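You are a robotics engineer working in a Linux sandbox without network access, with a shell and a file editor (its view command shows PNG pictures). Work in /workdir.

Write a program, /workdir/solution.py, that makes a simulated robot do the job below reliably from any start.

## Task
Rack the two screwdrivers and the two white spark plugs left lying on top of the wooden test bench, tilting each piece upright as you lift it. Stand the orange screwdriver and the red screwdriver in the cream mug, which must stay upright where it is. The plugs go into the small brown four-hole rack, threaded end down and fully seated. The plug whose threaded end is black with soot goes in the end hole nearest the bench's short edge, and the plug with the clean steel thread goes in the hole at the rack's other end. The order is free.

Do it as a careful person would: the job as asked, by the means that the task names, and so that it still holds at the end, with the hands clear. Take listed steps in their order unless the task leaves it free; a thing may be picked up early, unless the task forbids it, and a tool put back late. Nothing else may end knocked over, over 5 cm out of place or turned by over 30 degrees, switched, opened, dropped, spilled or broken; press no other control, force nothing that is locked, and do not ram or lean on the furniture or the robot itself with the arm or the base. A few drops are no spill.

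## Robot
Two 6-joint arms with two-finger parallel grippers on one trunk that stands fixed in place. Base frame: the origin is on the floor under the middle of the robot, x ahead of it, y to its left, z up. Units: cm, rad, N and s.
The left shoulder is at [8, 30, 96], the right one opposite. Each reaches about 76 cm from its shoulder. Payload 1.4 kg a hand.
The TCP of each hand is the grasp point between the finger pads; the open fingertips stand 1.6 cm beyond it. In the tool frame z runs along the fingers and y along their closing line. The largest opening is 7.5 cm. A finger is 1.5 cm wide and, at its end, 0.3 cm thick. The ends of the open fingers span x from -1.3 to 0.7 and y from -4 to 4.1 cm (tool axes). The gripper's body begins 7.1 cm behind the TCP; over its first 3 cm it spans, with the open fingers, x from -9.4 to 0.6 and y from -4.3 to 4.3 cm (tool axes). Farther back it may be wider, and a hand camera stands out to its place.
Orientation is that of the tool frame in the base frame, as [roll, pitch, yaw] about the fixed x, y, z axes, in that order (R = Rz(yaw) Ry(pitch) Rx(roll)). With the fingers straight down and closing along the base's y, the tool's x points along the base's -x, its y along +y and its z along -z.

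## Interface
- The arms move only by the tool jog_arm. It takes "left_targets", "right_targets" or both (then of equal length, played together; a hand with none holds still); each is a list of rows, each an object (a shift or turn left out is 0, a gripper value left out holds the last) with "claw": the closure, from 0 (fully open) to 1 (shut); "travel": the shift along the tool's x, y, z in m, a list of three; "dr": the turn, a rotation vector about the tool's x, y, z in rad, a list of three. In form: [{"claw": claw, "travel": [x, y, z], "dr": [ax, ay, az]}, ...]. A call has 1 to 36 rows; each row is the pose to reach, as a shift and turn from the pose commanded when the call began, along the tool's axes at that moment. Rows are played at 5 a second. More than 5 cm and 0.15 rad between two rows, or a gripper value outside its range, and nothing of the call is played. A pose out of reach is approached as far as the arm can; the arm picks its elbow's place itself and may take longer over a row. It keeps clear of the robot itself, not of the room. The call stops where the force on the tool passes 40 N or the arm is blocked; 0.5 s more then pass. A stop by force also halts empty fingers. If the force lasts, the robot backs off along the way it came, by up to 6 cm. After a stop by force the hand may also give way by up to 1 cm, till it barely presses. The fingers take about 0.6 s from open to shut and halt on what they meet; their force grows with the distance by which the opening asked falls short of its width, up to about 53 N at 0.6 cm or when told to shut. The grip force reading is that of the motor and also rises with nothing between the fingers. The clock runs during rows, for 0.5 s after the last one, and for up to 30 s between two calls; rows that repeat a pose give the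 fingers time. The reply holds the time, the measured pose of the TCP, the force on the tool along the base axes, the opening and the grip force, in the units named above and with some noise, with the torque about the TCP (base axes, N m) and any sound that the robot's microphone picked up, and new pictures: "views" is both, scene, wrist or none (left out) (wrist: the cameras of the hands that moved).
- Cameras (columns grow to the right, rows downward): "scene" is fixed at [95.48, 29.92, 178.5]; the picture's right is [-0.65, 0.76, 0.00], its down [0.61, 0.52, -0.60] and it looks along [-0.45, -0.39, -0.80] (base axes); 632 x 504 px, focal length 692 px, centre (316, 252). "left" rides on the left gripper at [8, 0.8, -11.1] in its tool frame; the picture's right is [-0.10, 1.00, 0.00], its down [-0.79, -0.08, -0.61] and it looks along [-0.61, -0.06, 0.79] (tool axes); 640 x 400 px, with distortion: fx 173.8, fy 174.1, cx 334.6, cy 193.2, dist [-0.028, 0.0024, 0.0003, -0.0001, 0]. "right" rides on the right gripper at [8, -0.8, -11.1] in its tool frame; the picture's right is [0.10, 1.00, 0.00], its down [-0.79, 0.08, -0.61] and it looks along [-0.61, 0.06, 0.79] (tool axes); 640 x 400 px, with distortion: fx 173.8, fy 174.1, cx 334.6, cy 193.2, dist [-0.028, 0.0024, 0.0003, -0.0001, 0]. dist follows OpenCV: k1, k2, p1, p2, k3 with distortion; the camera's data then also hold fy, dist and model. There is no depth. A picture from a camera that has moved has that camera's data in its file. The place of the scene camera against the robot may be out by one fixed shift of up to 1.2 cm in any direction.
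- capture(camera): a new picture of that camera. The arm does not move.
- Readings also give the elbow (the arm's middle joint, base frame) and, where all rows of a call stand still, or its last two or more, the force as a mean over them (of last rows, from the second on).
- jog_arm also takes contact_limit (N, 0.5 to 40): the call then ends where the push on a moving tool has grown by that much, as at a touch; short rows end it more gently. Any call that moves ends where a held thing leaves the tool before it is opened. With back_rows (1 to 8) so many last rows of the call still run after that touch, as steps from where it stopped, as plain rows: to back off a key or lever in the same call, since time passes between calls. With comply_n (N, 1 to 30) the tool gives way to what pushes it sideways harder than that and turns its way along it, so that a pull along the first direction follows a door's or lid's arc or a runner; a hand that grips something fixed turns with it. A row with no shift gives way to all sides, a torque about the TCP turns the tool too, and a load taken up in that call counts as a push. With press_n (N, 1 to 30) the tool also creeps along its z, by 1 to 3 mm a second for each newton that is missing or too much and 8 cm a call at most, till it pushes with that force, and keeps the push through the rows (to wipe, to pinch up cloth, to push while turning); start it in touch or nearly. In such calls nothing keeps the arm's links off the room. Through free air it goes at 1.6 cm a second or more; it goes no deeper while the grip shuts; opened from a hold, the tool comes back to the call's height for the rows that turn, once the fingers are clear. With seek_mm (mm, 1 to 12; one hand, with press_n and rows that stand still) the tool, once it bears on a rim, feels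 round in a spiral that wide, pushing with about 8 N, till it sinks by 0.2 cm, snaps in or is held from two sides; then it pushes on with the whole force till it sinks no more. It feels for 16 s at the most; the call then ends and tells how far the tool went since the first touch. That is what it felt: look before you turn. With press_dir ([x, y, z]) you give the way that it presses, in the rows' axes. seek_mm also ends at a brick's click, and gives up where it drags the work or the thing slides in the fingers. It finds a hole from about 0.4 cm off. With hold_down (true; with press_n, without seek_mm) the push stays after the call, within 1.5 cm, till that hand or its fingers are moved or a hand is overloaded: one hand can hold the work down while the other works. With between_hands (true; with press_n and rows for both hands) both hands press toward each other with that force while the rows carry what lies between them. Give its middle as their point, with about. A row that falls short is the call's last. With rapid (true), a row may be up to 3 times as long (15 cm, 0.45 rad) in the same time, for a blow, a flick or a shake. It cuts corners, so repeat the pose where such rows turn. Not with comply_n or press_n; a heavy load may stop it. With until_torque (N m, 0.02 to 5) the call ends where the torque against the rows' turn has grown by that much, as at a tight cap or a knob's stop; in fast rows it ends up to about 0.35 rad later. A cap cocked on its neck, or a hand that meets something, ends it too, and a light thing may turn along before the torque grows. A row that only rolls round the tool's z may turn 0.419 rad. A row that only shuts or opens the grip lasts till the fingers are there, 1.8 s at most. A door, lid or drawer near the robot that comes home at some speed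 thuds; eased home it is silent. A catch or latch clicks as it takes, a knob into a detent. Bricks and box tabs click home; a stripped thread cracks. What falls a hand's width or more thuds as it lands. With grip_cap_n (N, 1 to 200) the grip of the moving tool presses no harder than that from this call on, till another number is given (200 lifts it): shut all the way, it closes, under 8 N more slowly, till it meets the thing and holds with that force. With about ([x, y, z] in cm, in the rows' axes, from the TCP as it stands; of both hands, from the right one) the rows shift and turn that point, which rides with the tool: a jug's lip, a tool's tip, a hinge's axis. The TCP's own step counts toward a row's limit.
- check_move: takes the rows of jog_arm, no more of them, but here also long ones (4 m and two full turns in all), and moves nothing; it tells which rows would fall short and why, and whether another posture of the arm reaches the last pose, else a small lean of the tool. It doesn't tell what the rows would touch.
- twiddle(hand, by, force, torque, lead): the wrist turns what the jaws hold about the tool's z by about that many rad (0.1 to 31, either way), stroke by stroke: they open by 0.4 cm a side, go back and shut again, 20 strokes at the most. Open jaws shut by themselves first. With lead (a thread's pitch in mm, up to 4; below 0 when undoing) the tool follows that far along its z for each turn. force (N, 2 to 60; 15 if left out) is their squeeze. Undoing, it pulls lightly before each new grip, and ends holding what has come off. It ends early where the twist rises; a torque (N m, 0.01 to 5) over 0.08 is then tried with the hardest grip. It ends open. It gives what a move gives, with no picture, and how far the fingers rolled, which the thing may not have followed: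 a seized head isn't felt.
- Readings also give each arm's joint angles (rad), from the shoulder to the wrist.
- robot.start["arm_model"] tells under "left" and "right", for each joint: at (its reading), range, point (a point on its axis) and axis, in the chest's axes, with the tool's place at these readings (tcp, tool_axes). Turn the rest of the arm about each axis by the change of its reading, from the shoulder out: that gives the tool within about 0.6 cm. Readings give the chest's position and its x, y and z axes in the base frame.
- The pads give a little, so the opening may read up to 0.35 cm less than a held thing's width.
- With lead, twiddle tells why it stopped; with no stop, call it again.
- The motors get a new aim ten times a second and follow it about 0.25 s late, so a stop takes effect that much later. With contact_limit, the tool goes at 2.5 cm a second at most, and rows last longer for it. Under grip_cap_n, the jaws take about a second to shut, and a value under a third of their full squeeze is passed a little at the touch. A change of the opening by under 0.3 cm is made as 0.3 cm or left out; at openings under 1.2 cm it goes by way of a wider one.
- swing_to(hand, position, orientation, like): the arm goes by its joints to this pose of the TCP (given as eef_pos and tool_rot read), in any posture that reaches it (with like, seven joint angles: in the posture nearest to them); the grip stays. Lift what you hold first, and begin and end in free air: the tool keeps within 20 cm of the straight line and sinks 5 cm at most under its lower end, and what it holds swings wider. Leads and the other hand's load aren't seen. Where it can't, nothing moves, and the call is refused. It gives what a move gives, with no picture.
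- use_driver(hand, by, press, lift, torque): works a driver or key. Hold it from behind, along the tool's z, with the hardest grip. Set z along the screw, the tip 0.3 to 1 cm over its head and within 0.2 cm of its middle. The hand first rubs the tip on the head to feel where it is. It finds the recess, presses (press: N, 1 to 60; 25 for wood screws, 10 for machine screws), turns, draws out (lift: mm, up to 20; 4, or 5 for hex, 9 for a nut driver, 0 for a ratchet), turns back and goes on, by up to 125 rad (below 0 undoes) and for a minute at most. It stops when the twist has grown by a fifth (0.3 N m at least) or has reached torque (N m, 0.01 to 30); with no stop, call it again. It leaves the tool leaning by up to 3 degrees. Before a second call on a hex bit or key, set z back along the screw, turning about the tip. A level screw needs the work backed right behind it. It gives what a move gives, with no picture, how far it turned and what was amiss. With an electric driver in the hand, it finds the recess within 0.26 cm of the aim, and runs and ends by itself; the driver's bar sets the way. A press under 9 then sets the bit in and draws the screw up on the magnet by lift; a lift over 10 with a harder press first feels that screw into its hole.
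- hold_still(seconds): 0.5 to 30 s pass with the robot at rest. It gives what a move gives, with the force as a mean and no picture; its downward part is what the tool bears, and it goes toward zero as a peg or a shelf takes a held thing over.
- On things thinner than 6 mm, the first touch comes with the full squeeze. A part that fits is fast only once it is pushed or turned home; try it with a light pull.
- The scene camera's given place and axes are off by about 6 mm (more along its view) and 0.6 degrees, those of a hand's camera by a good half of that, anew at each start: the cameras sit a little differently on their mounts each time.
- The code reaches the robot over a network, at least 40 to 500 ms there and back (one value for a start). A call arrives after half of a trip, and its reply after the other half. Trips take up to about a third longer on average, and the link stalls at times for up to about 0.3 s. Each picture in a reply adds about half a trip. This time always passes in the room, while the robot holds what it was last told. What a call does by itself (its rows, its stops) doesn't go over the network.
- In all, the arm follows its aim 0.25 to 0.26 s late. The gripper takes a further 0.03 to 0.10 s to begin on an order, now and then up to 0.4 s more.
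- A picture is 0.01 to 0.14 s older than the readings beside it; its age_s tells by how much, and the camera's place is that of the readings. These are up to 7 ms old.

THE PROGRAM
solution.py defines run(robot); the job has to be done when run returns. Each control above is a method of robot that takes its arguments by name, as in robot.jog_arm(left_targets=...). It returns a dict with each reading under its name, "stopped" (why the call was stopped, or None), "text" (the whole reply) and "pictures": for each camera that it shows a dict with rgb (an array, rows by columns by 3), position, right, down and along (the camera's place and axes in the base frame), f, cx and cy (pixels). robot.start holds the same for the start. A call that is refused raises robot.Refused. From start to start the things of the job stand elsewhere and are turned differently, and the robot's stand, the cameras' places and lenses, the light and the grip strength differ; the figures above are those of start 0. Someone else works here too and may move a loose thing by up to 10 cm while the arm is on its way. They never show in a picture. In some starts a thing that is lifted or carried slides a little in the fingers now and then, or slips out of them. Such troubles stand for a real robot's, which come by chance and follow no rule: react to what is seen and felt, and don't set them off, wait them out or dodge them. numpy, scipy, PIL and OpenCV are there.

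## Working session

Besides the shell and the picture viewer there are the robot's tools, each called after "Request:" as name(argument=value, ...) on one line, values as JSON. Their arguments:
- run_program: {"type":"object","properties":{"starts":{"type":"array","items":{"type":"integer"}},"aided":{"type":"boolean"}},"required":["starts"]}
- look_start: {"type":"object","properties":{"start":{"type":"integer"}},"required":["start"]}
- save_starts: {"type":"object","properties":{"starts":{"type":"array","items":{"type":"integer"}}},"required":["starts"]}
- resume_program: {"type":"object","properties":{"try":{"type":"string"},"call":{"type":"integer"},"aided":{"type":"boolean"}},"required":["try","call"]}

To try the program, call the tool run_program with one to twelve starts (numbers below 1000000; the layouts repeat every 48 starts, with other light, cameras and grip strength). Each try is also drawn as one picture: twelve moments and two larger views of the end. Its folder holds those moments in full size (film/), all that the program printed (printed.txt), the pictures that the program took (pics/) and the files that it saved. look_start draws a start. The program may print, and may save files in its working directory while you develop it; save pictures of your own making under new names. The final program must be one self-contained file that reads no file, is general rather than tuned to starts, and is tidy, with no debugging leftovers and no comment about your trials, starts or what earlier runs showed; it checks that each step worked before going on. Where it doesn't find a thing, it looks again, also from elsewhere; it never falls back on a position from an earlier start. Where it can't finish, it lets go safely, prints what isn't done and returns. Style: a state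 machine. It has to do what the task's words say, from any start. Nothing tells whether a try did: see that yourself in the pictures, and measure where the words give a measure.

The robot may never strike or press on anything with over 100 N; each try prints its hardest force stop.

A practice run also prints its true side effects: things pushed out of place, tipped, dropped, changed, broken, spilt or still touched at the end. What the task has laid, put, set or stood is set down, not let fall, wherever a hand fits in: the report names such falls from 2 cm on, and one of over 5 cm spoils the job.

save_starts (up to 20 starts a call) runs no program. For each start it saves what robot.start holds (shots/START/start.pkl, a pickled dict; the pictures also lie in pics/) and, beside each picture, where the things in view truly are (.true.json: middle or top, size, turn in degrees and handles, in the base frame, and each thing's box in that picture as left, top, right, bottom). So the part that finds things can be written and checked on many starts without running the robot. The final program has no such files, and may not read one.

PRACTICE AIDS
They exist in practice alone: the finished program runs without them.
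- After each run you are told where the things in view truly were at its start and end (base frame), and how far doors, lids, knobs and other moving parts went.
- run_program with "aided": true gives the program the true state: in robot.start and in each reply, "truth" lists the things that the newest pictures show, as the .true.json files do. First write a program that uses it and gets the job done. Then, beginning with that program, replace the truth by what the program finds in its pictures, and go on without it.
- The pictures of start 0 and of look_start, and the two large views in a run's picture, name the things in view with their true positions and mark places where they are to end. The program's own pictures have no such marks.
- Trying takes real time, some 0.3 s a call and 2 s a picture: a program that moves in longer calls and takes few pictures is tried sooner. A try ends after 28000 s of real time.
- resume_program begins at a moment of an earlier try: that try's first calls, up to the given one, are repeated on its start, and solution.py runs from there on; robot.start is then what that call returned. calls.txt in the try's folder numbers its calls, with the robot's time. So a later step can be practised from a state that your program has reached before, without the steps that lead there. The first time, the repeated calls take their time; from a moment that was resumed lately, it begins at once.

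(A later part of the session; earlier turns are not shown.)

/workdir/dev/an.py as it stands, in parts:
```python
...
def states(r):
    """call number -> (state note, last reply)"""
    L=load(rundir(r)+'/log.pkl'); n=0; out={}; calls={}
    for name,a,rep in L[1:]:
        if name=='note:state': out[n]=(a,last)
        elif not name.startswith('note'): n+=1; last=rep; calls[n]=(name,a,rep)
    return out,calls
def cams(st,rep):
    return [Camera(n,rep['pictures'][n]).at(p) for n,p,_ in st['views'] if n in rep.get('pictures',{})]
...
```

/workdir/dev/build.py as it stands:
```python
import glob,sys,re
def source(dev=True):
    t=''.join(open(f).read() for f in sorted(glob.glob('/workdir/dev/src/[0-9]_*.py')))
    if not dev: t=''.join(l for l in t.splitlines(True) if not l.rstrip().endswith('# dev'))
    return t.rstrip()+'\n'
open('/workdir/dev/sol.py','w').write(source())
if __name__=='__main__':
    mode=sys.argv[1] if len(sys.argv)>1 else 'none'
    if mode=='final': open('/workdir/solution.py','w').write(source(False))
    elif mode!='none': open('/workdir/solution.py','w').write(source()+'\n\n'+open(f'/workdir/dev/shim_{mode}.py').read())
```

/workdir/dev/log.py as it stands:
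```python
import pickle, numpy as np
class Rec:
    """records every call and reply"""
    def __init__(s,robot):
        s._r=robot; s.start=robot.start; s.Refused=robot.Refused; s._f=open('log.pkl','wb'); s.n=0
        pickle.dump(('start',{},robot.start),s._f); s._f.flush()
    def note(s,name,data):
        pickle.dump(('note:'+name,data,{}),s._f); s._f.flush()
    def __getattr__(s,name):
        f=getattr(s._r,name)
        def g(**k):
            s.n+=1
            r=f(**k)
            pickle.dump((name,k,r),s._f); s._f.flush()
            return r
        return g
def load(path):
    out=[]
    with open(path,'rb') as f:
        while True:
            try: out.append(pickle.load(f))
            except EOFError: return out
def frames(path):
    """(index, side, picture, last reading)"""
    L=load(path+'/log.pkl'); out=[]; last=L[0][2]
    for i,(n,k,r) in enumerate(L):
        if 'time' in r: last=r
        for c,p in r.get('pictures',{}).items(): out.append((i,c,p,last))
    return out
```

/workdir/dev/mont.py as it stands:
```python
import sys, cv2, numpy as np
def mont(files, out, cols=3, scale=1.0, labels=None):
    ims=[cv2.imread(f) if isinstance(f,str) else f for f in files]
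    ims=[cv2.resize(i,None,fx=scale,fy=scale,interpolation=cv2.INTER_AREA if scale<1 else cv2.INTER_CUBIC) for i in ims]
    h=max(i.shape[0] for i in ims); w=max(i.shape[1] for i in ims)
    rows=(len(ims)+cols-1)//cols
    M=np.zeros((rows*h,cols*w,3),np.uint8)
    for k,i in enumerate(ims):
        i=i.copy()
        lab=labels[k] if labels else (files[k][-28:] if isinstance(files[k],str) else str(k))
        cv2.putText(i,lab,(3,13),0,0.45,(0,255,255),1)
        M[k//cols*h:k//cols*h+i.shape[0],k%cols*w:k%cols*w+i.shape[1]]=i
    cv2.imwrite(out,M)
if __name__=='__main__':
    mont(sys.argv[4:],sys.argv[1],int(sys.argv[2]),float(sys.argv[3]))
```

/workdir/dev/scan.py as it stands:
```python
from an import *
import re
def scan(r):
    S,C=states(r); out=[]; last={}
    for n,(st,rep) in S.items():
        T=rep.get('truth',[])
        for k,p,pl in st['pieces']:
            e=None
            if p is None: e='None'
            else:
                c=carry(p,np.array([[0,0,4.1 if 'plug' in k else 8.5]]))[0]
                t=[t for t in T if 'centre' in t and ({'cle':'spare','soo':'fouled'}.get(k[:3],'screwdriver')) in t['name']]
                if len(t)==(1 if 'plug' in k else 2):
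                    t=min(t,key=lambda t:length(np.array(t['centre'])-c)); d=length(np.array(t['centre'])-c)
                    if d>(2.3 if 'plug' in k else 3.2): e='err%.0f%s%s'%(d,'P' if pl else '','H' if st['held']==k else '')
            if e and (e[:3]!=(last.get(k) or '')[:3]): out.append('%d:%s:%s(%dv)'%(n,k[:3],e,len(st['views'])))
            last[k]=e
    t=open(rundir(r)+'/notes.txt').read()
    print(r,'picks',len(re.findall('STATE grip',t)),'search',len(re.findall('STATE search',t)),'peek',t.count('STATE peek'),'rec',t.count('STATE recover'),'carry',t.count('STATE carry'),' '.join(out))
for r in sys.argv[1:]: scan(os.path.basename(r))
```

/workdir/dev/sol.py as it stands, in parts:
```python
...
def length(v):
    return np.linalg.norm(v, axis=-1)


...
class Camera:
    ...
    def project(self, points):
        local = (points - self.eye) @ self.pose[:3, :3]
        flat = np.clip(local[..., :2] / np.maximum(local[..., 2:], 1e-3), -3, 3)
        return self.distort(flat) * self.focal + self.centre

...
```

Request:
run_program(starts=[69,70,72,73,74,75,76,77,78,79,80,81], aided=true)

```text
start 69: the program ran to its end; ended at 426 s after 183 calls; force stops 0; side effects: none; picture: runs/021_start69/film.png
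truly, at the start (base frame, cm): spare spark plug middle [57.0, -6.0, 87.0], turned 1.0 degrees; fourth plug rack hole top [64.5, 12.0, 87.2], turned 0.0 degrees; short screwdriver middle [49.6, -11.5, 87.3], turned 88.0 degrees; mug middle [68.4, -19.8, 90.7], turned -96.0 degrees; short screwdriver middle [53.2, -24.3, 87.3], turned 152.0 degrees; fouled spark plug middle [45.0, -4.1, 87.0], turned 0.0 degrees; first plug rack hole top [49.5, 12.0, 87.2], turned 0.0 degrees; plug tester blast button middle [51.0, 32.2, 91.2], slid to -0.0 (shut 0.0, open 0.5); plug tester power switch middle [59.0, 30.9, 90.0], turned to -0.0 degrees (shut 0.0, open 50.0); plug tester spark button middle [67.0, 32.2, 91.2], slid to -0.0 (shut 0.0, open 0.5); test bench spark plug drawer middle [70.0, -8.7, 73.8], slid to 0.0 (shut 0.0, open 35.9); hitch ball middle [72.0, 23.0, 91.4], turned 0.0 degrees; test bench lamp drawer middle [70.0, -8.7, 63.3], slid to 0.0 (shut 0.0, open 35.9)
truly, at the end (base frame, cm): spare spark plug middle [64.5, 12.2, 91.3], turned 53.0 degrees; fourth plug rack hole top [64.5, 12.0, 87.2], turned 0.0 degrees; short screwdriver middle [67.6, -19.8, 95.1], turned 97.0 degrees; mug middle [68.4, -19.8, 90.7], turned -96.0 degrees; short screwdriver middle [69.7, -17.6, 94.2], turned 110.0 degrees; fouled spark plug middle [49.7, 12.2, 91.3], turned 97.0 degrees; first plug rack hole top [49.5, 12.0, 87.2], turned 0.0 degrees; plug tester blast button middle [51.0, 32.2, 91.2], slid to -0.0 (shut 0.0, open 0.5); plug tester power switch middle [59.0, 30.9, 90.0], turned to -0.0 degrees (shut 0.0, open 50.0); plug tester spark button middle [67.0, 32.2, 91.2], slid to -0.0 (shut 0.0, open 0.5)
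truly, parts that move: plug tester blast button slides from 0 (shut) to 5 (open) mm: -0 at the start, -0 to -0 on the way, -0 at the end; plug tester power switch turns from 0 (shut) to 50 (open) degrees: -0 at the start, -0 to -0 on the way, -0 at the end; plug tester spark button slides from 0 (shut) to 5 (open) mm: -0 at the start, -0 to -0 on the way, -0 at the end; test bench spark plug drawer slides from 0 (shut) to 359 (open) mm: 0 at the start, 0 to 0 on the way, 0 at the end; test bench lamp drawer slides from 0 (shut) to 359 (open) mm: 0 at the start, 0 to 0 on the way, 0 at the end; lamp tester power switch turns from 0 (shut) to 50 (open) degrees: -0 at the start, -0 to -0 on the way, -0 at the end; lamp tester circuit dial turns from 0 (shut) to 135 (open) degrees: 0 at the start, 0 to 0 on the way, 0 at the end
All four pieces are in place.

start 70: the program ran to its end; ended at 376 s after 161 calls; force stops 0; side effects: none; picture: runs/021_start70/film.png
truly, at the start (base frame, cm): spare spark plug middle [57.0, -6.1, 87.0], turned 0.0 degrees; fourth plug rack hole top [64.5, 12.0, 87.2], turned 0.0 degrees; short screwdriver middle [46.6, -13.7, 87.3], turned 89.0 degrees; mug middle [76.4, -11.2, 90.7], turned -61.0 degrees; short screwdriver middle [55.5, -22.5, 87.3], turned -115.0 degrees; fouled spark plug middle [45.0, -4.1, 87.0], turned 0.0 degrees; first plug rack hole top [49.5, 12.0, 87.2], turned 0.0 degrees; plug tester power switch middle [59.0, 30.9, 90.0], turned to -0.0 degrees (shut 0.0, open 50.0); plug tester spark button middle [67.0, 32.2, 91.2], slid to -0.0 (shut 0.0, open 0.5); hitch ball middle [72.0, 23.0, 91.4], turned 0.0 degrees; test bench lamp drawer middle [70.0, -8.7, 63.3], slid to 0.0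 (shut 0.0, open 35.9)
truly, at the end (base frame, cm): spare spark plug middle [64.6, 12.3, 91.3], turned 115.0 degrees; fourth plug rack hole top [64.5, 12.0, 87.2], turned 0.0 degrees; short screwdriver middle [76.2, -8.2, 94.3], turned 115.0 degrees; mug middle [76.4, -11.2, 90.7], turned -61.0 degrees; short screwdriver middle [74.7, -11.0, 94.5], turned 143.0 degrees; fouled spark plug middle [49.7, 12.1, 91.3], turned 91.0 degrees; first plug rack hole top [49.5, 12.0, 87.2], turned 0.0 degrees; plug tester power switch middle [59.0, 30.9, 90.0], turned to -0.0 degrees (shut 0.0, open 50.0); plug tester spark button middle [67.0, 32.2, 91.2], slid to -0.0 (shut 0.0, open 0.5)
truly, parts that move: plug tester power switch turns from 0 (shut) to 50 (open) degrees: -0 at the start, -0 to -0 on the way, -0 at the end; plug tester spark button slides from 0 (shut) to 5 (open) mm: -0 at the start, -0 to -0 on the way, -0 at the end; test bench lamp drawer slides from 0 (shut) to 359 (open) mm: 0 at the start, 0 to 0 on the way, 0 at the end; plug tester blast button slides from 0 (shut) to 5 (open) mm: -0 at the start, -0 to -0 on the way, -0 at the end; lamp tester power switch turns from 0 (shut) to 50 (open) degrees: -0 at the start, -0 to -0 on the way, -0 at the end; lamp tester circuit dial turns from 0 (shut) to 135 (open) degrees: 0 at the start, 0 to 0 on the way, 0 at the end
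All four pieces are in place.

start 72: the program ran to its end; ended at 453 s after 182 calls; force stops 0; side effects: none; picture: runs/021_start72/film.png
truly, at the start (base frame, cm): spare spark plug middle [57.0, -6.0, 87.0], turned 1.0 degrees; fourth plug rack hole top [64.5, 12.0, 87.2], turned 0.0 degrees; short screwdriver middle [49.6, -11.5, 87.3], turned 88.0 degrees; mug middle [68.5, 1.1, 90.7], turned 176.0 degrees; short screwdriver middle [53.9, -21.9, 87.3], turned 135.0 degrees; fouled spark plug middle [45.0, -4.1, 87.0], turned 0.0 degrees; first plug rack hole top [49.5, 12.0, 87.2], turned 0.0 degrees; plug tester power switch middle [59.0, 30.9, 90.0], turned to -0.0 degrees (shut 0.0, open 50.0); plug tester spark button middle [67.0, 32.2, 91.2], slid to -0.0 (shut 0.0, open 0.5); hitch ball middle [72.0, 23.0, 91.4], turned 0.0 degrees; test bench lamp drawer middle [70.0, -8.7, 63.3], slid to 0.0 (shut 0.0, open 35.9)
truly, at the end (base frame, cm): spare spark plug middle [64.4, 12.1, 91.3], turned 114.0 degrees; fourth plug rack hole top [64.5, 12.0, 87.2], turned 0.0 degrees; short screwdriver middle [70.1, -0.7, 94.5], turned -44.0 degrees; mug middle [68.6, 1.0, 90.7], turned 177.0 degrees; short screwdriver middle [71.7, 1.3, 94.3], turned 78.0 degrees; fouled spark plug middle [45.0, -4.1, 87.0], turned 0.0 degrees; first plug rack hole top [49.5, 12.0, 87.2], turned 0.0 degrees; plug tester blast button middle [51.0, 32.2, 91.2], slid to -0.0 (shut 0.0, open 0.5); plug tester power switch middle [59.0, 30.9, 90.0], turned to -0.0 degrees (shut 0.0, open 50.0); plug tester spark button middle [67.0, 32.2, 91.2], slid to -0.0 (shut 0.0, open 0.5)
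truly, parts that move: plug tester power switch turns from 0 (shut) to 50 (open) degrees: -0 at the start, -0 to -0 on the way, -0 at the end; plug tester spark button slides from 0 (shut) to 5 (open) mm: -0 at the start, -0 to -0 on the way, -0 at the end; test bench lamp drawer slides from 0 (shut) to 359 (open) mm: 0 at the start, 0 to 0 on the way, 0 at the end; plug tester blast button slides from 0 (shut) to 5 (open) mm: -0 at the start, -0 to -0 on the way, -0 at the end; lamp tester power switch turns from 0 (shut) to 50 (open) degrees: -0 at the start, -0 to -0 on the way, -0 at the end; lamp tester circuit dial turns from 0 (shut) to 135 (open) degrees: 0 at the start, 0 to 0 on the way, 0 at the end
carry was interrupted: stopped in row 8 (right hand): the held thing left the tool; the commanded pose is now the measured one
Not done: sooty plug

start 73: the program ran to its end; ended at 398 s after 170 calls; force stops 0; side effects: none; picture: runs/021_start73/film.png
truly, at the start (base frame, cm): spare spark plug middle [57.0, -11.0, 87.0], turned 1.0 degrees; fourth plug rack hole top [64.5, 7.0, 87.2], turned 0.0 degrees; short screwdriver middle [49.6, -16.5, 87.3], turned 88.0 degrees; mug middle [78.5, -13.1, 90.7], turned -94.0 degrees; short screwdriver middle [55.6, -28.5, 87.3], turned -168.0 degrees; fouled spark plug middle [45.0, -9.1, 87.0], turned 0.0 degrees; first plug rack hole top [49.5, 7.0, 87.2], turned 0.0 degrees; plug tester power switch middle [59.0, 25.9, 90.0], turned to -0.0 degrees (shut 0.0, open 50.0); plug tester spark button middle [67.0, 27.2, 91.2], slid to -0.0 (shut 0.0, open 0.5); hitch ball middle [72.0, 18.0, 91.4], turned 0.0 degrees
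truly, at the end (base frame, cm): spare spark plug middle [64.3, 7.0, 91.3], turned 107.0 degrees; fourth plug rack hole top [64.5, 7.0, 87.2], turned 0.0 degrees; short screwdriver middle [77.6, -9.8, 94.8], turned 92.0 degrees; mug middle [78.5, -13.1, 90.7], turned -94.0 degrees; short screwdriver middle [78.7, -12.5, 94.2], turned 95.0 degrees; fouled spark plug middle [49.7, 7.2, 91.3], turned 89.0 degrees; first plug rack hole top [49.5, 7.0, 87.2], turned 0.0 degrees; plug tester blast button middle [51.0, 27.2, 91.2], slid to -0.0 (shut 0.0, open 0.5); plug tester power switch middle [59.0, 25.9, 90.0], turned to -0.0 degrees (shut 0.0, open 50.0); plug tester spark button middle [67.0, 27.2, 91.2], slid to -0.0 (shut 0.0, open 0.5)
truly, parts that move: plug tester power switch turns from 0 (shut) to 50 (open) degrees: -0 at the start, -0 to -0 on the way, -0 at the end; plug tester spark button slides from 0 (shut) to 5 (open) mm: -0 at the start, -0 to -0 on the way, -0 at the end; plug tester blast button slides from 0 (shut) to 5 (open) mm: -0 at the start, -0 to -0 on the way, -0 at the end; lamp tester power switch turns from 0 (shut) to 50 (open) degrees: -0 at the start, -0 to -0 on the way, -0 at the end; lamp tester circuit dial turns from 0 (shut) to 135 (open) degrees: 0 at the start, 0 to 0 on the way, 0 at the end
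All four pieces are in place.

start 74: the program ran to its end; ended at 365 s after 148 calls; force stops 0; side effects: none; picture: runs/021_start74/film.png
truly, at the start (base frame, cm): spare spark plug middle [57.0, -21.0, 87.0], turned 1.0 degrees; fourth plug rack hole top [64.5, -3.0, 87.2], turned 0.0 degrees; short screwdriver middle [49.6, -26.5, 87.3], turned 88.0 degrees; mug middle [81.5, -15.8, 90.7], turned 46.0 degrees; short screwdriver middle [56.6, -37.3, 87.3], turned -48.0 degrees; fouled spark plug middle [45.0, -19.1, 87.0], turned 0.0 degrees; first plug rack hole top [49.5, -3.0, 87.2], turned 0.0 degrees; plug tester blast button middle [51.0, 17.2, 91.2], slid to -0.0 (shut 0.0, open 0.5); plug tester power switch middle [59.0, 15.9, 90.0], turned to -0.0 degrees (shut 0.0, open 50.0); plug tester spark button middle [67.0, 17.2, 91.2], slid to -0.0 (shut 0.0, open 0.5)
truly, at the end (base frame, cm): spare spark plug middle [64.6, -3.0, 91.3], turned 97.0 degrees; fourth plug rack hole top [64.5, -3.0, 87.2], turned 0.0 degrees; short screwdriver middle [79.9, -16.0, 94.2], turned 77.0 degrees; mug middle [81.5, -15.8, 90.7], turned 46.0 degrees; short screwdriver middle [80.4, -18.9, 94.6], turned 112.0 degrees; fouled spark plug middle [49.4, -2.9, 91.3], turned 67.0 degrees; first plug rack hole top [49.5, -3.0, 87.2], turned 0.0 degrees; plug tester blast button middle [51.0, 17.2, 91.2], slid to -0.0 (shut 0.0, open 0.5); plug tester power switch middle [59.0, 15.9, 90.0], turned to -0.0 degrees (shut 0.0, open 50.0)
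truly, parts that move: plug tester blast button slides from 0 (shut) to 5 (open) mm: -0 at the start, -0 to -0 on the way, -0 at the end; plug tester power switch turns from 0 (shut) to 50 (open) degrees: -0 at the start, -0 to -0 on the way, -0 at the end; plug tester spark button slides from 0 (shut) to 5 (open) mm: -0 at the start, -0 to -0 on the way, -0 at the end; lamp tester power switch turns from 0 (shut) to 50 (open) degrees: -0 at the start, -0 to -0 on the way, -0 at the end; lamp tester circuit dial turns from 0 (shut) to 135 (open) degrees: 0 at the start, 0 to 0 on the way, 0 at the end
carry was interrupted: stopped in row 17 (right hand): the held thing left the tool; the commanded pose is now the measured one
All four pieces are in place.

start 75: the program ran to its end; ended at 464 s after 180 calls; force stops 0; side effects: none; picture: runs/021_start75/film.png
truly, at the start (base frame, cm): spare spark plug middle [57.0, -6.0, 87.0], turned 1.0 degrees; fourth plug rack hole top [64.5, 12.0, 87.2], turned 0.0 degrees; short screwdriver middle [49.6, -11.5, 87.3], turned 88.0 degrees; mug middle [65.6, -3.6, 90.7], turned -112.0 degrees; short screwdriver middle [54.0, -26.1, 87.3], turned 96.0 degrees; fouled spark plug middle [45.0, -4.1, 87.0], turned 0.0 degrees; first plug rack hole top [49.5, 12.0, 87.2], turned 0.0 degrees; plug tester spark button middle [67.0, 32.2, 91.2], slid to -0.0 (shut 0.0, open 0.5); hitch ball middle [72.0, 23.0, 91.4], turned 0.0 degrees; test bench lamp drawer middle [70.0, -8.7, 63.3], slid to 0.0 (shut 0.0, open 35.9)
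truly, at the end (base frame, cm): spare spark plug middle [64.5, 12.2, 91.3], turned 115.0 degrees; fourth plug rack hole top [64.5, 12.0, 87.2], turned 0.0 degrees; short screwdriver middle [67.7, -1.8, 94.2], turned 80.0 degrees; mug middle [65.8, -3.4, 90.7], turned -113.0 degrees; short screwdriver middle [65.2, -3.1, 95.0], turned 100.0 degrees; fouled spark plug middle [49.7, 12.1, 91.3], turned 91.0 degrees; first plug rack hole top [49.5, 12.0, 87.2], turned 0.0 degrees; plug tester blast button middle [51.0, 32.2, 91.2], slid to -0.0 (shut 0.0, open 0.5); plug tester power switch middle [59.0, 30.9, 90.0], turned to -0.0 degrees (shut 0.0, open 50.0); plug tester spark button middle [67.0, 32.2, 91.2], slid to -0.0 (shut 0.0, open 0.5)
truly, parts that move: plug tester spark button slides from 0 (shut) to 5 (open) mm: -0 at the start, -0 to -0 on the way, -0 at the end; test bench lamp drawer slides from 0 (shut) to 359 (open) mm: 0 at the start, 0 to 0 on the way, 0 at the end; plug tester blast button slides from 0 (shut) to 5 (open) mm: -0 at the start, -0 to -0 on the way, -0 at the end; plug tester power switch turns from 0 (shut) to 50 (open) degrees: -0 at the start, -0 to -0 on the way, -0 at the end; lamp tester power switch turns from 0 (shut) to 50 (open) degrees: -0 at the start, -0 to -0 on the way, -0 at the end; lamp tester circuit dial turns from 0 (shut) to 135 (open) degrees: 0 at the start, 0 to 0 on the way, 0 at the end
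All four pieces are in place.

start 76: the program ran to its end; ended at 434 s after 192 calls; force stops 0; side effects: none; picture: runs/021_start76/film.png
truly, at the start (base frame, cm): spare spark plug middle [62.0, -1.0, 87.0], turned 1.0 degrees; fourth plug rack hole top [69.5, 17.0, 87.2], turned 0.0 degrees; short screwdriver middle [54.6, -6.5, 87.3], turned 88.0 degrees; mug middle [75.4, 4.4, 90.7], turned -89.0 degrees; short screwdriver middle [65.0, -18.7, 87.3], turned -26.0 degrees; fouled spark plug middle [50.0, 0.9, 87.0], turned 0.0 degrees; first plug rack hole top [54.5, 17.0, 87.2], turned 0.0 degrees; plug tester blast button middle [56.0, 37.2, 91.2], slid to -0.0 (shut 0.0, open 0.5); plug tester power switch middle [64.0, 35.9, 90.0], turned to -0.0 degrees (shut 0.0, open 50.0); plug tester spark button middle [72.0, 37.2, 91.2], slid to -0.0 (shut 0.0, open 0.5); hitch ball middle [77.0, 28.0, 91.4], turned 0.0 degrees
truly, at the end (base frame, cm): spare spark plug middle [69.8, 17.0, 91.3], turned 114.0 degrees; fourth plug rack hole top [69.5, 17.0, 87.2], turned 0.0 degrees; short screwdriver middle [75.9, 8.0, 94.5], turned 53.0 degrees; mug middle [75.4, 4.5, 90.7], turned -88.0 degrees; short screwdriver middle [74.4, 5.4, 94.2], turned 88.0 degrees; fouled spark plug middle [54.5, 17.0, 91.3], turned 134.0 degrees; first plug rack hole top [54.5, 17.0, 87.2], turned 0.0 degrees; plug tester blast button middle [56.0, 37.2, 91.2], slid to -0.0 (shut 0.0, open 0.5); plug tester power switch middle [64.0, 35.9, 90.0], turned to -0.0 degrees (shut 0.0, open 50.0)
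truly, parts that move: plug tester blast button slides from 0 (shut) to 5 (open) mm: -0 at the start, -0 to -0 on the way, -0 at the end; plug tester power switch turns from 0 (shut) to 50 (open) degrees: -0 at the start, -0 to -0 on the way, -0 at the end; plug tester spark button slides from 0 (shut) to 5 (open) mm: -0 at the start, -0 to -0 on the way, -0 at the end; test bench spark plug drawer slides from 0 (shut) to 359 (open) mm: 0 at the start, 0 to 0 on the way, 0 at the end; lamp tester power switch turns from 0 (shut) to 50 (open) degrees: -0 at the start, -0 to -0 on the way, -0 at the end; lamp tester circuit dial turns from 0 (shut) to 135 (open) degrees: 0 at the start, 0 to 0 on the way, 0 at the end
All four pieces are in place.

start 77: the program ran to its end; ended at 471 s after 175 calls; force stops 0; side effects: none; picture: runs/021_start77/film.png
truly, at the start (base frame, cm): spare spark plug middle [57.0, -11.0, 87.0], turned 1.0 degrees; fourth plug rack hole top [64.5, 7.0, 87.2], turned 0.0 degrees; short screwdriver middle [49.6, -16.5, 87.3], turned 88.0 degrees; mug middle [79.6, -14.2, 90.7], turned -100.0 degrees; short screwdriver middle [52.5, -25.0, 87.3], turned 90.0 degrees; fouled spark plug middle [45.0, -9.1, 87.0], turned 0.0 degrees; first plug rack hole top [49.5, 7.0, 87.2], turned 0.0 degrees; plug tester power switch middle [59.0, 25.9, 90.0], turned to -0.0 degrees (shut 0.0, open 50.0); plug tester spark button middle [67.0, 27.2, 91.2], slid to -0.0 (shut 0.0, open 0.5); hitch ball middle [72.0, 18.0, 91.4], turned 0.0 degrees
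truly, at the end (base frame, cm): spare spark plug middle [64.4, 7.2, 91.3], turned 110.0 degrees; fourth plug rack hole top [64.5, 7.0, 87.2], turned 0.0 degrees; short screwdriver middle [79.3, -13.5, 94.2], turned 101.0 degrees; mug middle [79.6, -14.2, 90.7], turned -100.0 degrees; short screwdriver middle [79.7, -10.7, 94.5], turned 92.0 degrees; fouled spark plug middle [49.7, 7.1, 91.3], turned 89.0 degrees; first plug rack hole top [49.5, 7.0, 87.2], turned 0.0 degrees; plug tester blast button middle [51.0, 27.2, 91.2], slid to -0.0 (shut 0.0, open 0.5); plug tester power switch middle [59.0, 25.9, 90.0], turned to -0.0 degrees (shut 0.0, open 50.0); plug tester spark button middle [67.0, 27.2, 91.2], slid to -0.0 (shut 0.0, open 0.5)
truly, parts that move: plug tester power switch turns from 0 (shut) to 50 (open) degrees: -0 at the start, -0 to -0 on the way, -0 at the end; plug tester spark button slides from 0 (shut) to 5 (open) mm: -0 at the start, -0 to -0 on the way, -0 at the end; plug tester blast button slides from 0 (shut) to 5 (open) mm: -0 at the start, -0 to -0 on the way, -0 at the end; lamp tester power switch turns from 0 (shut) to 50 (open) degrees: -0 at the start, -0 to -0 on the way, -0 at the end; lamp tester circuit dial turns from 0 (shut) to 135 (open) degrees: 0 at the start, 0 to 0 on the way, 0 at the end
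All four pieces are in place.

start 78: the program ran to its end; ended at 649 s after 264 calls; force stops 0; side effects: none; picture: runs/021_start78/film.png
truly, at the start (base frame, cm): spare spark plug middle [62.0, -1.0, 87.0], turned 1.0 degrees; fourth plug rack hole top [69.5, 17.0, 87.2], turned 0.0 degrees; short screwdriver middle [54.6, -6.5, 87.3], turned 88.0 degrees; mug middle [74.7, 4.4, 90.7], turned -143.0 degrees; short screwdriver middle [59.3, -20.4, 87.3], turned 124.0 degrees; fouled spark plug middle [50.0, 0.9, 87.0], turned 0.0 degrees; first plug rack hole top [54.5, 17.0, 87.2], turned 0.0 degrees; plug tester power switch middle [64.0, 35.9, 90.0], turned to -0.0 degrees (shut 0.0, open 50.0); plug tester spark button middle [72.0, 37.2, 91.2], slid to -0.0 (shut 0.0, open 0.5); hitch ball middle [77.0, 28.0, 91.4], turned 0.0 degrees
truly, at the end (base frame, cm): spare spark plug middle [69.4, 16.9, 91.3], turned 53.0 degrees; fourth plug rack hole top [69.5, 17.0, 87.2], turned 0.0 degrees; short screwdriver middle [75.1, 4.6, 94.2], turned 143.0 degrees; mug middle [74.7, 4.4, 90.7], turned -142.0 degrees; short screwdriver middle [77.7, 6.7, 95.1], turned 68.0 degrees; fouled spark plug middle [54.3, 16.9, 91.3], turned 110.0 degrees; first plug rack hole top [54.5, 17.0, 87.2], turned 0.0 degrees; plug tester blast button middle [56.0, 37.2, 91.2], slid to -0.0 (shut 0.0, open 0.5); plug tester power switch middle [64.0, 35.9, 90.0], turned to -0.0 degrees (shut 0.0, open 50.0)
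truly, parts that move: plug tester power switch turns from 0 (shut) to 50 (open) degrees: -0 at the start, -0 to -0 on the way, -0 at the end; plug tester spark button slides from 0 (shut) to 5 (open) mm: -0 at the start, -0 to -0 on the way, -0 at the end; plug tester blast button slides from 0 (shut) to 5 (open) mm: -0 at the start, -0 to -0 on the way, -0 at the end; test bench spark plug drawer slides from 0 (shut) to 359 (open) mm: 0 at the start, 0 to 0 on the way, 0 at the end; lamp tester circuit dial turns from 0 (shut) to 135 (open) degrees: 0 at the start, 0 to 0 on the way, 0 at the end; lamp tester power switch turns from 0 (shut) to 50 (open) degrees: -0 at the start, -0 to -0 on the way, -0 at the end; test bench lamp drawer slides from 0 (shut) to 359 (open) mm: 0 at the start, 0 to 0 on the way, 0 at the end
All four pieces are in place.

start 79: the program ran to its end; ended at 328 s after 130 calls; force stops 0; side effects: none; picture: runs/021_start79/film.png
truly, at the start (base frame, cm): spare spark plug middle [57.0, -21.0, 87.0], turned 1.0 degrees; fourth plug rack hole top [64.5, -3.0, 87.2], turned 0.0 degrees; short screwdriver middle [49.6, -26.5, 87.3], turned 88.0 degrees; mug middle [83.7, -19.8, 90.7], turned -33.0 degrees; short screwdriver middle [56.0, -36.6, 87.3], turned 135.0 degrees; fouled spark plug middle [45.0, -19.1, 87.0], turned 0.0 degrees; first plug rack hole top [49.5, -3.0, 87.2], turned 0.0 degrees; plug tester blast button middle [51.0, 17.2, 91.2], slid to -0.0 (shut 0.0, open 0.5); plug tester power switch middle [59.0, 15.9, 90.0], turned to -0.0 degrees (shut 0.0, open 50.0); plug tester spark button middle [67.0, 17.2, 91.2], slid to -0.0 (shut 0.0, open 0.5)
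truly, at the end (base frame, cm): spare spark plug middle [64.6, -2.9, 91.3], turned 102.0 degrees; fourth plug rack hole top [64.5, -3.0, 87.2], turned 0.0 degrees; short screwdriver middle [83.5, -19.6, 94.3], turned 36.0 degrees; mug middle [83.7, -19.8, 90.7], turned -33.0 degrees; short screwdriver middle [81.8, -17.2, 94.5], turned 143.0 degrees; fouled spark plug middle [49.5, -3.0, 91.3], turned 91.0 degrees; first plug rack hole top [49.5, -3.0, 87.2], turned 0.0 degrees; plug tester blast button middle [51.0, 17.2, 91.2], slid to -0.0 (shut 0.0, open 0.5); plug tester power switch middle [59.0, 15.9, 90.0], turned to -0.0 degrees (shut 0.0, open 50.0)
truly, parts that move: plug tester blast button slides from 0 (shut) to 5 (open) mm: -0 at the start, -0 to -0 on the way, -0 at the end; plug tester power switch turns from 0 (shut) to 50 (open) degrees: -0 at the start, -0 to -0 on the way, -0 at the end; plug tester spark button slides from 0 (shut) to 5 (open) mm: -0 at the start, -0 to -0 on the way, -0 at the end; lamp tester power switch turns from 0 (shut) to 50 (open) degrees: -0 at the start, -0 to -0 on the way, -0 at the end; lamp tester circuit dial turns from 0 (shut) to 135 (open) degrees: 0 at the start, 0 to 0 on the way, 0 at the end
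All four pieces are in place.

start 80: the program ran to its end; ended at 409 s after 179 calls; force stops 0; side effects: none; picture: runs/021_start80/film.png
truly, at the start (base frame, cm): spare spark plug middle [57.0, -21.0, 87.0], turned 1.0 degrees; fourth plug rack hole top [64.5, -3.0, 87.2], turned 0.0 degrees; short screwdriver middle [49.6, -26.5, 87.3], turned 88.0 degrees; mug middle [80.3, -24.8, 90.7], turned -175.0 degrees; short screwdriver middle [55.3, -38.3, 87.3], turned 95.0 degrees; fouled spark plug middle [45.0, -19.1, 87.0], turned 0.0 degrees; first plug rack hole top [49.5, -3.0, 87.2], turned 0.0 degrees; plug tester blast button middle [51.0, 17.2, 91.2], slid to -0.0 (shut 0.0, open 0.5); plug tester power switch middle [59.0, 15.9, 90.0], turned to -0.0 degrees (shut 0.0, open 50.0); plug tester spark button middle [67.0, 17.2, 91.2], slid to -0.0 (shut 0.0, open 0.5)
truly, at the end (base frame, cm): spare spark plug middle [64.5, -2.9, 91.3], turned 104.0 degrees; fourth plug rack hole top [64.5, -3.0, 87.2], turned 0.0 degrees; short screwdriver middle [81.5, -23.5, 94.2], turned 87.0 degrees; mug middle [80.3, -24.8, 90.7], turned -175.0 degrees; short screwdriver middle [81.9, -26.5, 94.5], turned 98.0 degrees; fouled spark plug middle [49.7, -3.0, 91.3], turned 90.0 degrees; first plug rack hole top [49.5, -3.0, 87.2], turned 0.0 degrees; plug tester blast button middle [51.0, 17.2, 91.2], slid to -0.0 (shut 0.0, open 0.5); plug tester power switch middle [59.0, 15.9, 90.0], turned to -0.0 degrees (shut 0.0, open 50.0)
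truly, parts that move: plug tester blast button slides from 0 (shut) to 5 (open) mm: -0 at the start, -0 to -0 on the way, -0 at the end; plug tester power switch turns from 0 (shut) to 50 (open) degrees: -0 at the start, -0 to -0 on the way, -0 at the end; plug tester spark button slides from 0 (shut) to 5 (open) mm: -0 at the start, -0 to -0 on the way, -0 at the end; lamp tester power switch turns from 0 (shut) to 50 (open) degrees: -0 at the start, -0 to -0 on the way, -0 at the end; test bench spark plug drawer slides from 0 (shut) to 359 (open) mm: 0 at the start, 0 to 0 on the way, 0 at the end; lamp tester circuit dial turns from 0 (shut) to 135 (open) degrees: 0 at the start, 0 to 0 on the way, 0 at the end; test bench lamp drawer slides from 0 (shut) to 359 (open) mm: 0 at the start, 0 to 0 on the way, 0 at the end
All four pieces are in place.

start 81: the program ran to its end; ended at 514 s after 202 calls; force stops 0; side effects: none; picture: runs/021_start81/film.png
truly, at the start (base frame, cm): spare spark plug middle [57.0, -1.0, 87.0], turned 1.0 degrees; fourth plug rack hole top [64.5, 17.0, 87.2], turned 0.0 degrees; short screwdriver middle [49.6, -6.5, 87.3], turned 88.0 degrees; mug middle [72.0, 4.8, 90.7], turned 102.0 degrees; short screwdriver middle [53.7, -17.4, 87.3], turned 49.0 degrees; fouled spark plug middle [45.0, 0.9, 87.0], turned 0.0 degrees; first plug rack hole top [49.5, 17.0, 87.2], turned 0.0 degrees; plug tester blast button middle [51.0, 37.2, 91.2], slid to -0.0 (shut 0.0, open 0.5); plug tester power switch middle [59.0, 35.9, 90.0], turned to -0.0 degrees (shut 0.0, open 50.0); plug tester spark button middle [67.0, 37.2, 91.2], slid to -0.0 (shut 0.0, open 0.5); hitch ball middle [72.0, 28.0, 91.4],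 turned 0.0 degrees; test bench spark plug drawer middle [70.0, -3.7, 73.8], slid to 0.0 (shut 0.0, open 35.9)
truly, at the end (base frame, cm): spare spark plug middle [64.8, 17.0, 91.3], turned 44.0 degrees; fourth plug rack hole top [64.5, 17.0, 87.2], turned 0.0 degrees; short screwdriver middle [72.6, 4.9, 94.7], turned 59.0 degrees; mug middle [72.0, 4.7, 90.7], turned 102.0 degrees; short screwdriver middle [72.3, 1.8, 94.2], turned 56.0 degrees; fouled spark plug middle [49.7, 17.1, 91.3], turned 97.0 degrees; first plug rack hole top [49.5, 17.0, 87.2], turned 0.0 degrees; plug tester blast button middle [51.0, 37.2, 91.2], slid to -0.0 (shut 0.0, open 0.5); plug tester power switch middle [59.0, 35.9, 90.0], turned to -0.0 degrees (shut 0.0, open 50.0); plug tester spark button middle [67.0, 37.2, 91.2], slid to -0.0 (shut 0.0, open 0.5)
truly, parts that move: plug tester blast button slides from 0 (shut) to 5 (open) mm: -0 at the start, -0 to -0 on the way, -0 at the end; plug tester power switch turns from 0 (shut) to 50 (open) degrees: -0 at the start, -0 to -0 on the way, -0 at the end; plug tester spark button slides from 0 (shut) to 5 (open) mm: -0 at the start, -0 to -0 on the way, -0 at the end; test bench spark plug drawer slides from 0 (shut) to 359 (open) mm: 0 at the start, 0 to 0 on the way, 0 at the end; lamp tester circuit dial turns from 0 (shut) to 135 (open) degrees: 0 at the start, 0 to 0 on the way, 0 at the end; lamp tester power switch turns from 0 (shut) to 50 (open) degrees: -0 at the start, -0 to -0 on the way, -0 at the end; test bench lamp drawer slides from 0 (shut) to 359 (open) mm: 0 at the start, 0 to 0 on the way, 0 at the end
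All four pieces are in place.
```

```bash
cd /workdir/dev; python scan.py ../runs/021_*; cd ../runs; grep -E "STATE (release|look|choose|search|recover|peek)|grasp|setdown|^[0-9]+ 2 |shades|cpu" 021_start72/notes.txt | sed -E 's/\[\[ora.*\[red[^]]*\] (True|False)\]//' | cut -c1-180 | tail -32
```

```text
021_start69 picks 6 search 0 peek 0 rec 0 carry 6 
021_start70 picks 5 search 0 peek 0 rec 0 carry 5 
021_start72 picks 6 search 1 peek 0 rec 1 carry 6 172:soo:err35(2v) 180:soo:err35(2v)
021_start73 picks 5 search 0 peek 0 rec 0 carry 5 
021_start74 picks 5 search 0 peek 0 rec 1 carry 5 
021_start75 picks 6 search 0 peek 0 rec 0 carry 6 
021_start76 picks 6 search 0 peek 0 rec 0 carry 6 
021_start77 picks 6 search 0 peek 0 rec 0 carry 6 
021_start78 picks 8 search 4 peek 0 rec 0 carry 8 53:red:None(1v) 58:red:None(1v) 65:red:None(1v) 70:red:None(1v) 77:red:None(1v)
021_start79 picks 4 search 0 peek 0 rec 0 carry 4 
021_start80 picks 6 search 0 peek 0 rec 0 carry 6 
021_start81 picks 7 search 0 peek 0 rec 0 carry 7 
153 cpu 94.74  [cle [47.   5.7 91.1] False] [soo [45.6  0.2 87. ] False]]
153 setdown True 0.00 [65.1  12.18 87.2 ] [0. 0. 1.]
156 cpu 95.81  [cle [65.1 12.  94.1] False] [soo [45.6  0.2 87. ] False]]
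158 cpu 97.06  [cle [65.  12.1 91.1] False] [soo [45.6  0.2 87. ] False]]
161 STATE release clean plug left
165 2 [[[65.10 12.10 87.20] 1.17]]
165 shades [None]
165 cpu 99.86  [cle [65.1 12.1 87.2] True] [soo [45.6  0.2 87. ] False]]
165 STATE look clean plug left
169 2 [[[65.20 12.10 87.20] 1.14] [[45.60 0.10 87.00] 1.25] [[46.40 -9.50 87.00] 0.52] [[62.30 5.50 87.00] 0.54] [[44.90 -9.40 87.00] 0.61]]
169 shades [-0.95 None]
169 cpu 102.00  [cle [65.2 12.1 87.2] True] [soo [45.6  0.1 87. ] False]]
169 STATE choose clean plug left
169 grasp sooty plug right 0.89 [ 0.81  0.   -0.59] [-0.88  0.    6.05] 3.80
172 2 [[[65.20 12.10 87.20] 1.20] [[45.60 0.10 87.00] 1.09] [[45.60 -7.00 87.00] 0.50] [[62.10 5.20 87.00] 0.42] [[45.60 0.20 87.00] 0.93] [[45.50 -7.00 87.00] 0.48] [[74.90 21.10 
172 shades [None None]
172 cpu 105.53  [cle [65.2 12.1 87.2] True] [soo [74.9 21.1 87. ] False]]
172 STATE choose sooty plug right
172 STATE search sooty plug right
174 2 [[[65.20 12.10 87.20] 1.15] [[45.60 0.10 87.00] 1.13] [[62.10 5.20 87.00] 0.55] [[44.50 -10.40 87.00] 0.55] [[44.90 -9.00 87.00] 0.68] [[44.90 -9.00 87.00] 0.68]]
174 shades [None -0.94]
174 cpu 109.78  [cle [65.2 12.1 87.2] True] [soo [45.6  0.1 87. ] False]]
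174 STATE look sooty plug right
177 2 [[[65.20 12.10 87.20] 1.14] [[45.60 0.10 87.00] 1.26] [[46.40 -9.50 87.00] 0.51] [[62.30 5.50 87.00] 0.53] [[44.90 -9.40 87.00] 0.61]]
177 shades [-0.95 None]
177 cpu 111.54  [cle [65.2 12.1 87.2] True] [soo [45.6  0.1 87. ] False]]
177 STATE choose sooty plug right
177 grasp sooty plug right 0.86 [ 0.81 -0.   -0.59] [-0.88  0.    6.05] 3.80
180 2 [[[65.10 12.10 87.20] 1.14] [[45.60 0.10 87.00] 0.97] [[62.00 5.30 87.00] 0.41] [[75.10 21.10 87.00] 1.17] [[67.70 15.40 87.00] 0.81] [[45.50 -7.00 87.00] 0.47]]
180 shades [None None]
180 cpu 115.43  [cle [65.1 12.1 87.2] True] [soo [75.1 21.1 87. ] False]]
180 STATE choose sooty plug right
```

View /workdir/runs/021_start72/film.png

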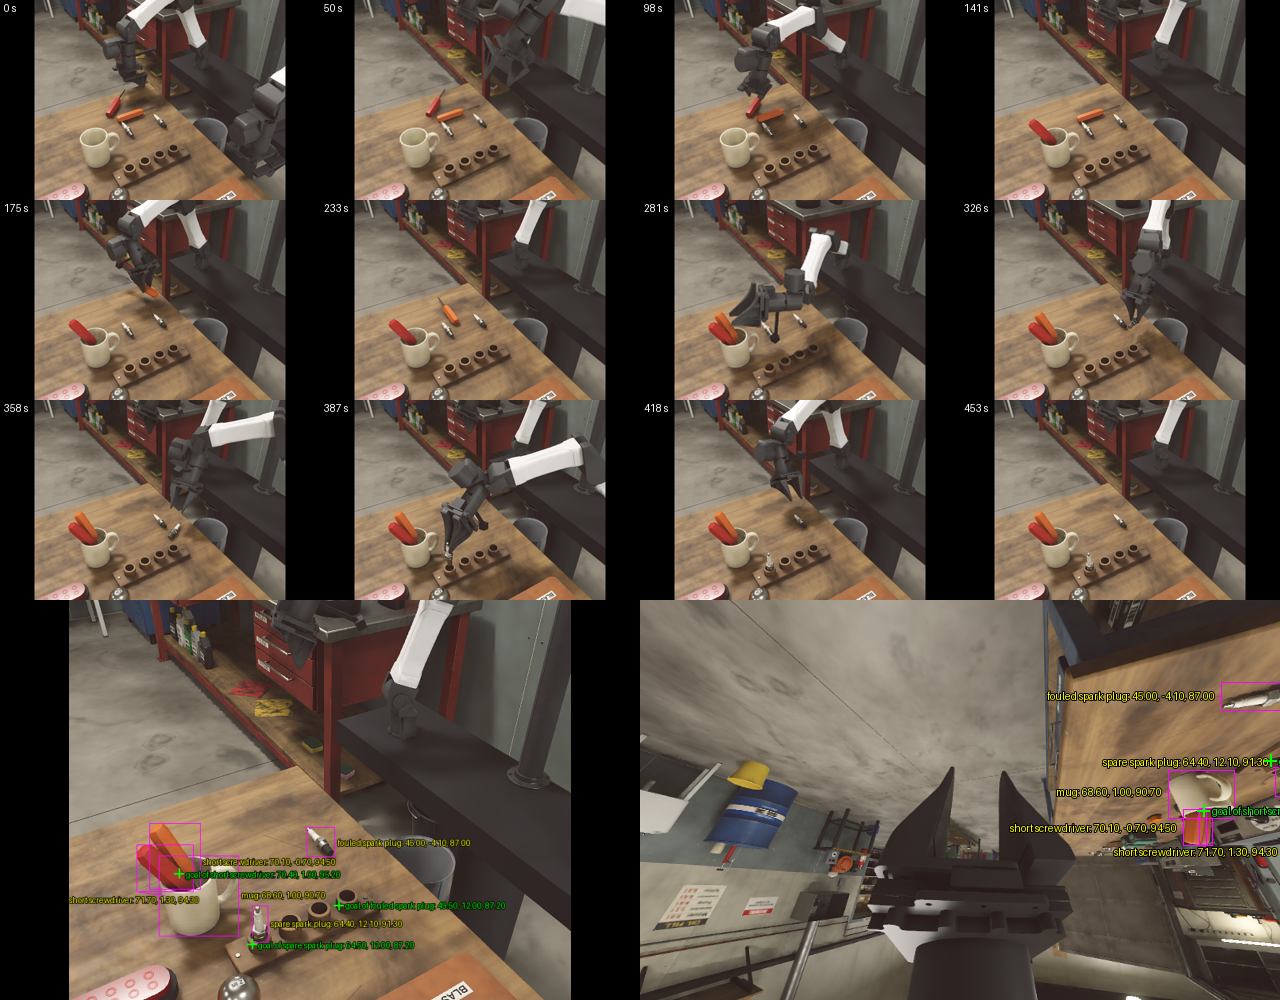

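```bash
cd /workdir/dev; awk '$1>=40 && $1<=125' ../runs/021_start78/notes.txt | grep -E "STATE (release|look|choose|search|recover|peek)|grasp|setdown|^[0-9]+ 0 |short" | cut -c1-200 | head -40; python - <<'E'
from an import *
S,C=states('021_start78')
ims=[];lab=[]
for n in [k for k in S if 48<=k<=58][:3]+[k for k in S if k>=77][:1]:
    st,rep=S[n]; mid=st['rim']
    for c in cams(st,rep):
        px=c.project(mid); half=12*c.focal[0]/length(mid-c.eye)
        im=np.ascontiguousarray(c.rgb[...,::-1].astype(np.uint8))
        U,V=np.meshgrid(np.linspace(-half,half,200),np.linspace(-half,half,200))
        ims.append(cv2.remap(im,(np.dstack([U,V])+px).astype(np.float32),None,cv2.INTER_CUBIC)); lab.append('%d %s'%(n,c.name))
mont(ims,'m1.png',6,1.0,lab)
E
```

```text
46 short [ 0.05  0.14 -0.14]
46 STATE release orange screwdriver right
50 STATE look orange screwdriver right
53 0 [[[51.60 -25.40 87.30] 0.62] [[51.60 -25.40 87.30] 0.62] [[71.40 -12.00 87.30] 0.47] [[70.90 -11.20 87.30] 0.49] [[71.30 -12.00 87.30] 0.46] [[51.60 -25.40 87.30] 0.61] [[51.60 -25.40 87.30] 0.62
53 STATE search orange screwdriver right
55 0 [[[51.70 -25.40 87.30] 0.74] [[71.40 -12.00 87.30] 0.48] [[71.30 -11.90 87.30] 0.49] [[71.30 -12.00 87.30] 0.48] [[51.40 -25.60 87.30] 0.75] [[51.70 -25.40 87.30] 0.74]]
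55 STATE look orange screwdriver right
58 0 [[[51.60 -25.40 87.30] 0.62] [[51.60 -25.40 87.30] 0.62] [[71.40 -12.00 87.30] 0.48] [[71.30 -11.90 87.30] 0.49] [[71.40 -12.00 87.30] 0.48] [[51.60 -25.40 87.30] 0.62] [[51.60 -25.40 87.30] 0.62
58 STATE search orange screwdriver right
60 0 [[[51.60 -25.50 87.30] 0.59] [[71.40 -12.00 87.30] 0.48] [[71.00 -11.30 87.30] 0.47] [[71.30 -12.00 87.30] 0.48] [[51.60 -25.50 87.30] 0.59] [[51.60 -25.50 87.30] 0.59]]
62 0 [[[51.20 -25.60 87.30] 0.74] [[71.30 -11.90 87.30] 0.48] [[71.30 -11.90 87.30] 0.43] [[71.30 -12.00 87.30] 0.43] [[51.20 -25.60 87.30] 0.73] [[51.20 -25.60 87.30] 0.74]]
62 STATE look orange screwdriver left
65 0 [[[51.60 -25.40 87.30] 0.61] [[51.60 -25.40 87.30] 0.62] [[71.40 -12.00 87.30] 0.47] [[71.00 -11.30 87.30] 0.48] [[71.40 -12.00 87.30] 0.47] [[51.60 -25.40 87.30] 0.61] [[51.60 -25.40 87.30] 0.63
65 STATE search orange screwdriver left
67 0 [[[51.70 -25.40 87.30] 0.78] [[71.40 -12.00 87.30] 0.48] [[71.20 -11.60 87.30] 0.45] [[71.30 -11.90 87.30] 0.48] [[50.90 -25.80 87.30] 0.79] [[51.70 -25.40 87.30] 0.77]]
67 STATE look orange screwdriver right
70 0 [[[51.20 -25.60 87.30] 0.63] [[51.60 -25.40 87.30] 0.61] [[71.40 -12.00 87.30] 0.48] [[71.00 -11.30 87.30] 0.48] [[71.40 -12.00 87.30] 0.48] [[51.60 -25.40 87.30] 0.61] [[51.60 -25.40 87.30] 0.61
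70 STATE search orange screwdriver right
72 0 [[[51.60 -25.50 87.30] 0.58] [[71.40 -12.00 87.30] 0.47] [[71.00 -11.30 87.30] 0.47] [[71.30 -12.00 87.30] 0.47] [[51.60 -25.40 87.30] 0.56] [[51.60 -25.50 87.30] 0.60]]
74 0 [[[51.20 -25.60 87.30] 0.74] [[71.40 -12.00 87.30] 0.47] [[71.30 -12.00 87.30] 0.43] [[71.30 -12.00 87.30] 0.47] [[51.20 -25.60 87.30] 0.74] [[51.20 -25.60 87.30] 0.74]]
74 STATE look orange screwdriver left
77 0 [[[51.60 -25.40 87.30] 0.61] [[51.60 -25.40 87.30] 0.62] [[71.40 -12.00 87.30] 0.49] [[71.10 -11.50 87.30] 0.44] [[71.30 -11.90 87.30] 0.49] [[51.60 -25.40 87.30] 0.62] [[51.60 -25.40 87.30] 0.62
77 STATE choose orange screwdriver left
77 grasp orange screwdriver right 0.39 [ 0.98 -0.   -0.21] [-0.57  0.   13.41] 5.20
86 setdown True 0.25 [75.97  7.59 87.3 ] [-0.11 -0.41  0.91]
94 short [ 0.01 -0.03 -0.27]
94 STATE release orange screwdriver right
98 STATE look orange screwdriver right
102 0 [[[51.60 -25.40 87.30] 0.65] [[71.40 -12.00 87.30] 0.47] [[71.00 -11.20 87.30] 0.52] [[71.30 -11.90 87.30] 0.47] [[51.60 -25.40 87.30] 0.65] [[51.60 -25.40 87.30] 0.65]]
102 STATE choose orange screwdriver right
102 grasp red screwdriver right 14.86 [ 0.81 -0.    0.59] [-0.44  0.   10.67] 5.20
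105 0 [[[51.40 -25.40 87.30] 0.91] [[76.10 1.80 87.30] 0.61] [[71.50 -12.10 87.30] 0.44] [[71.40 -12.00 87.30] 0.43] [[71.50 -12.00 87.30] 0.44] [[51.40 -25.40 87.30] 0.74] [[71.60 -12.10 87.30] 0.48]
107 0 [[[50.90 -25.70 87.30] 1.00] [[76.00 1.90 87.50] 0.60] [[71.40 -12.10 87.30] 0.43] [[71.90 -11.40 87.30] 0.47] [[71.40 -12.10 87.30] 0.44] [[52.80 -24.40 87.30] 0.87] [[71.40 -12.20 87.30] 0.44]
114 setdown False 14.86 [42.39 -3.59 87.4 ] [0.26 0.97 0.  ]
122 short [-0.06  0.12 -0.01]
122 STATE release red screwdriver right
```

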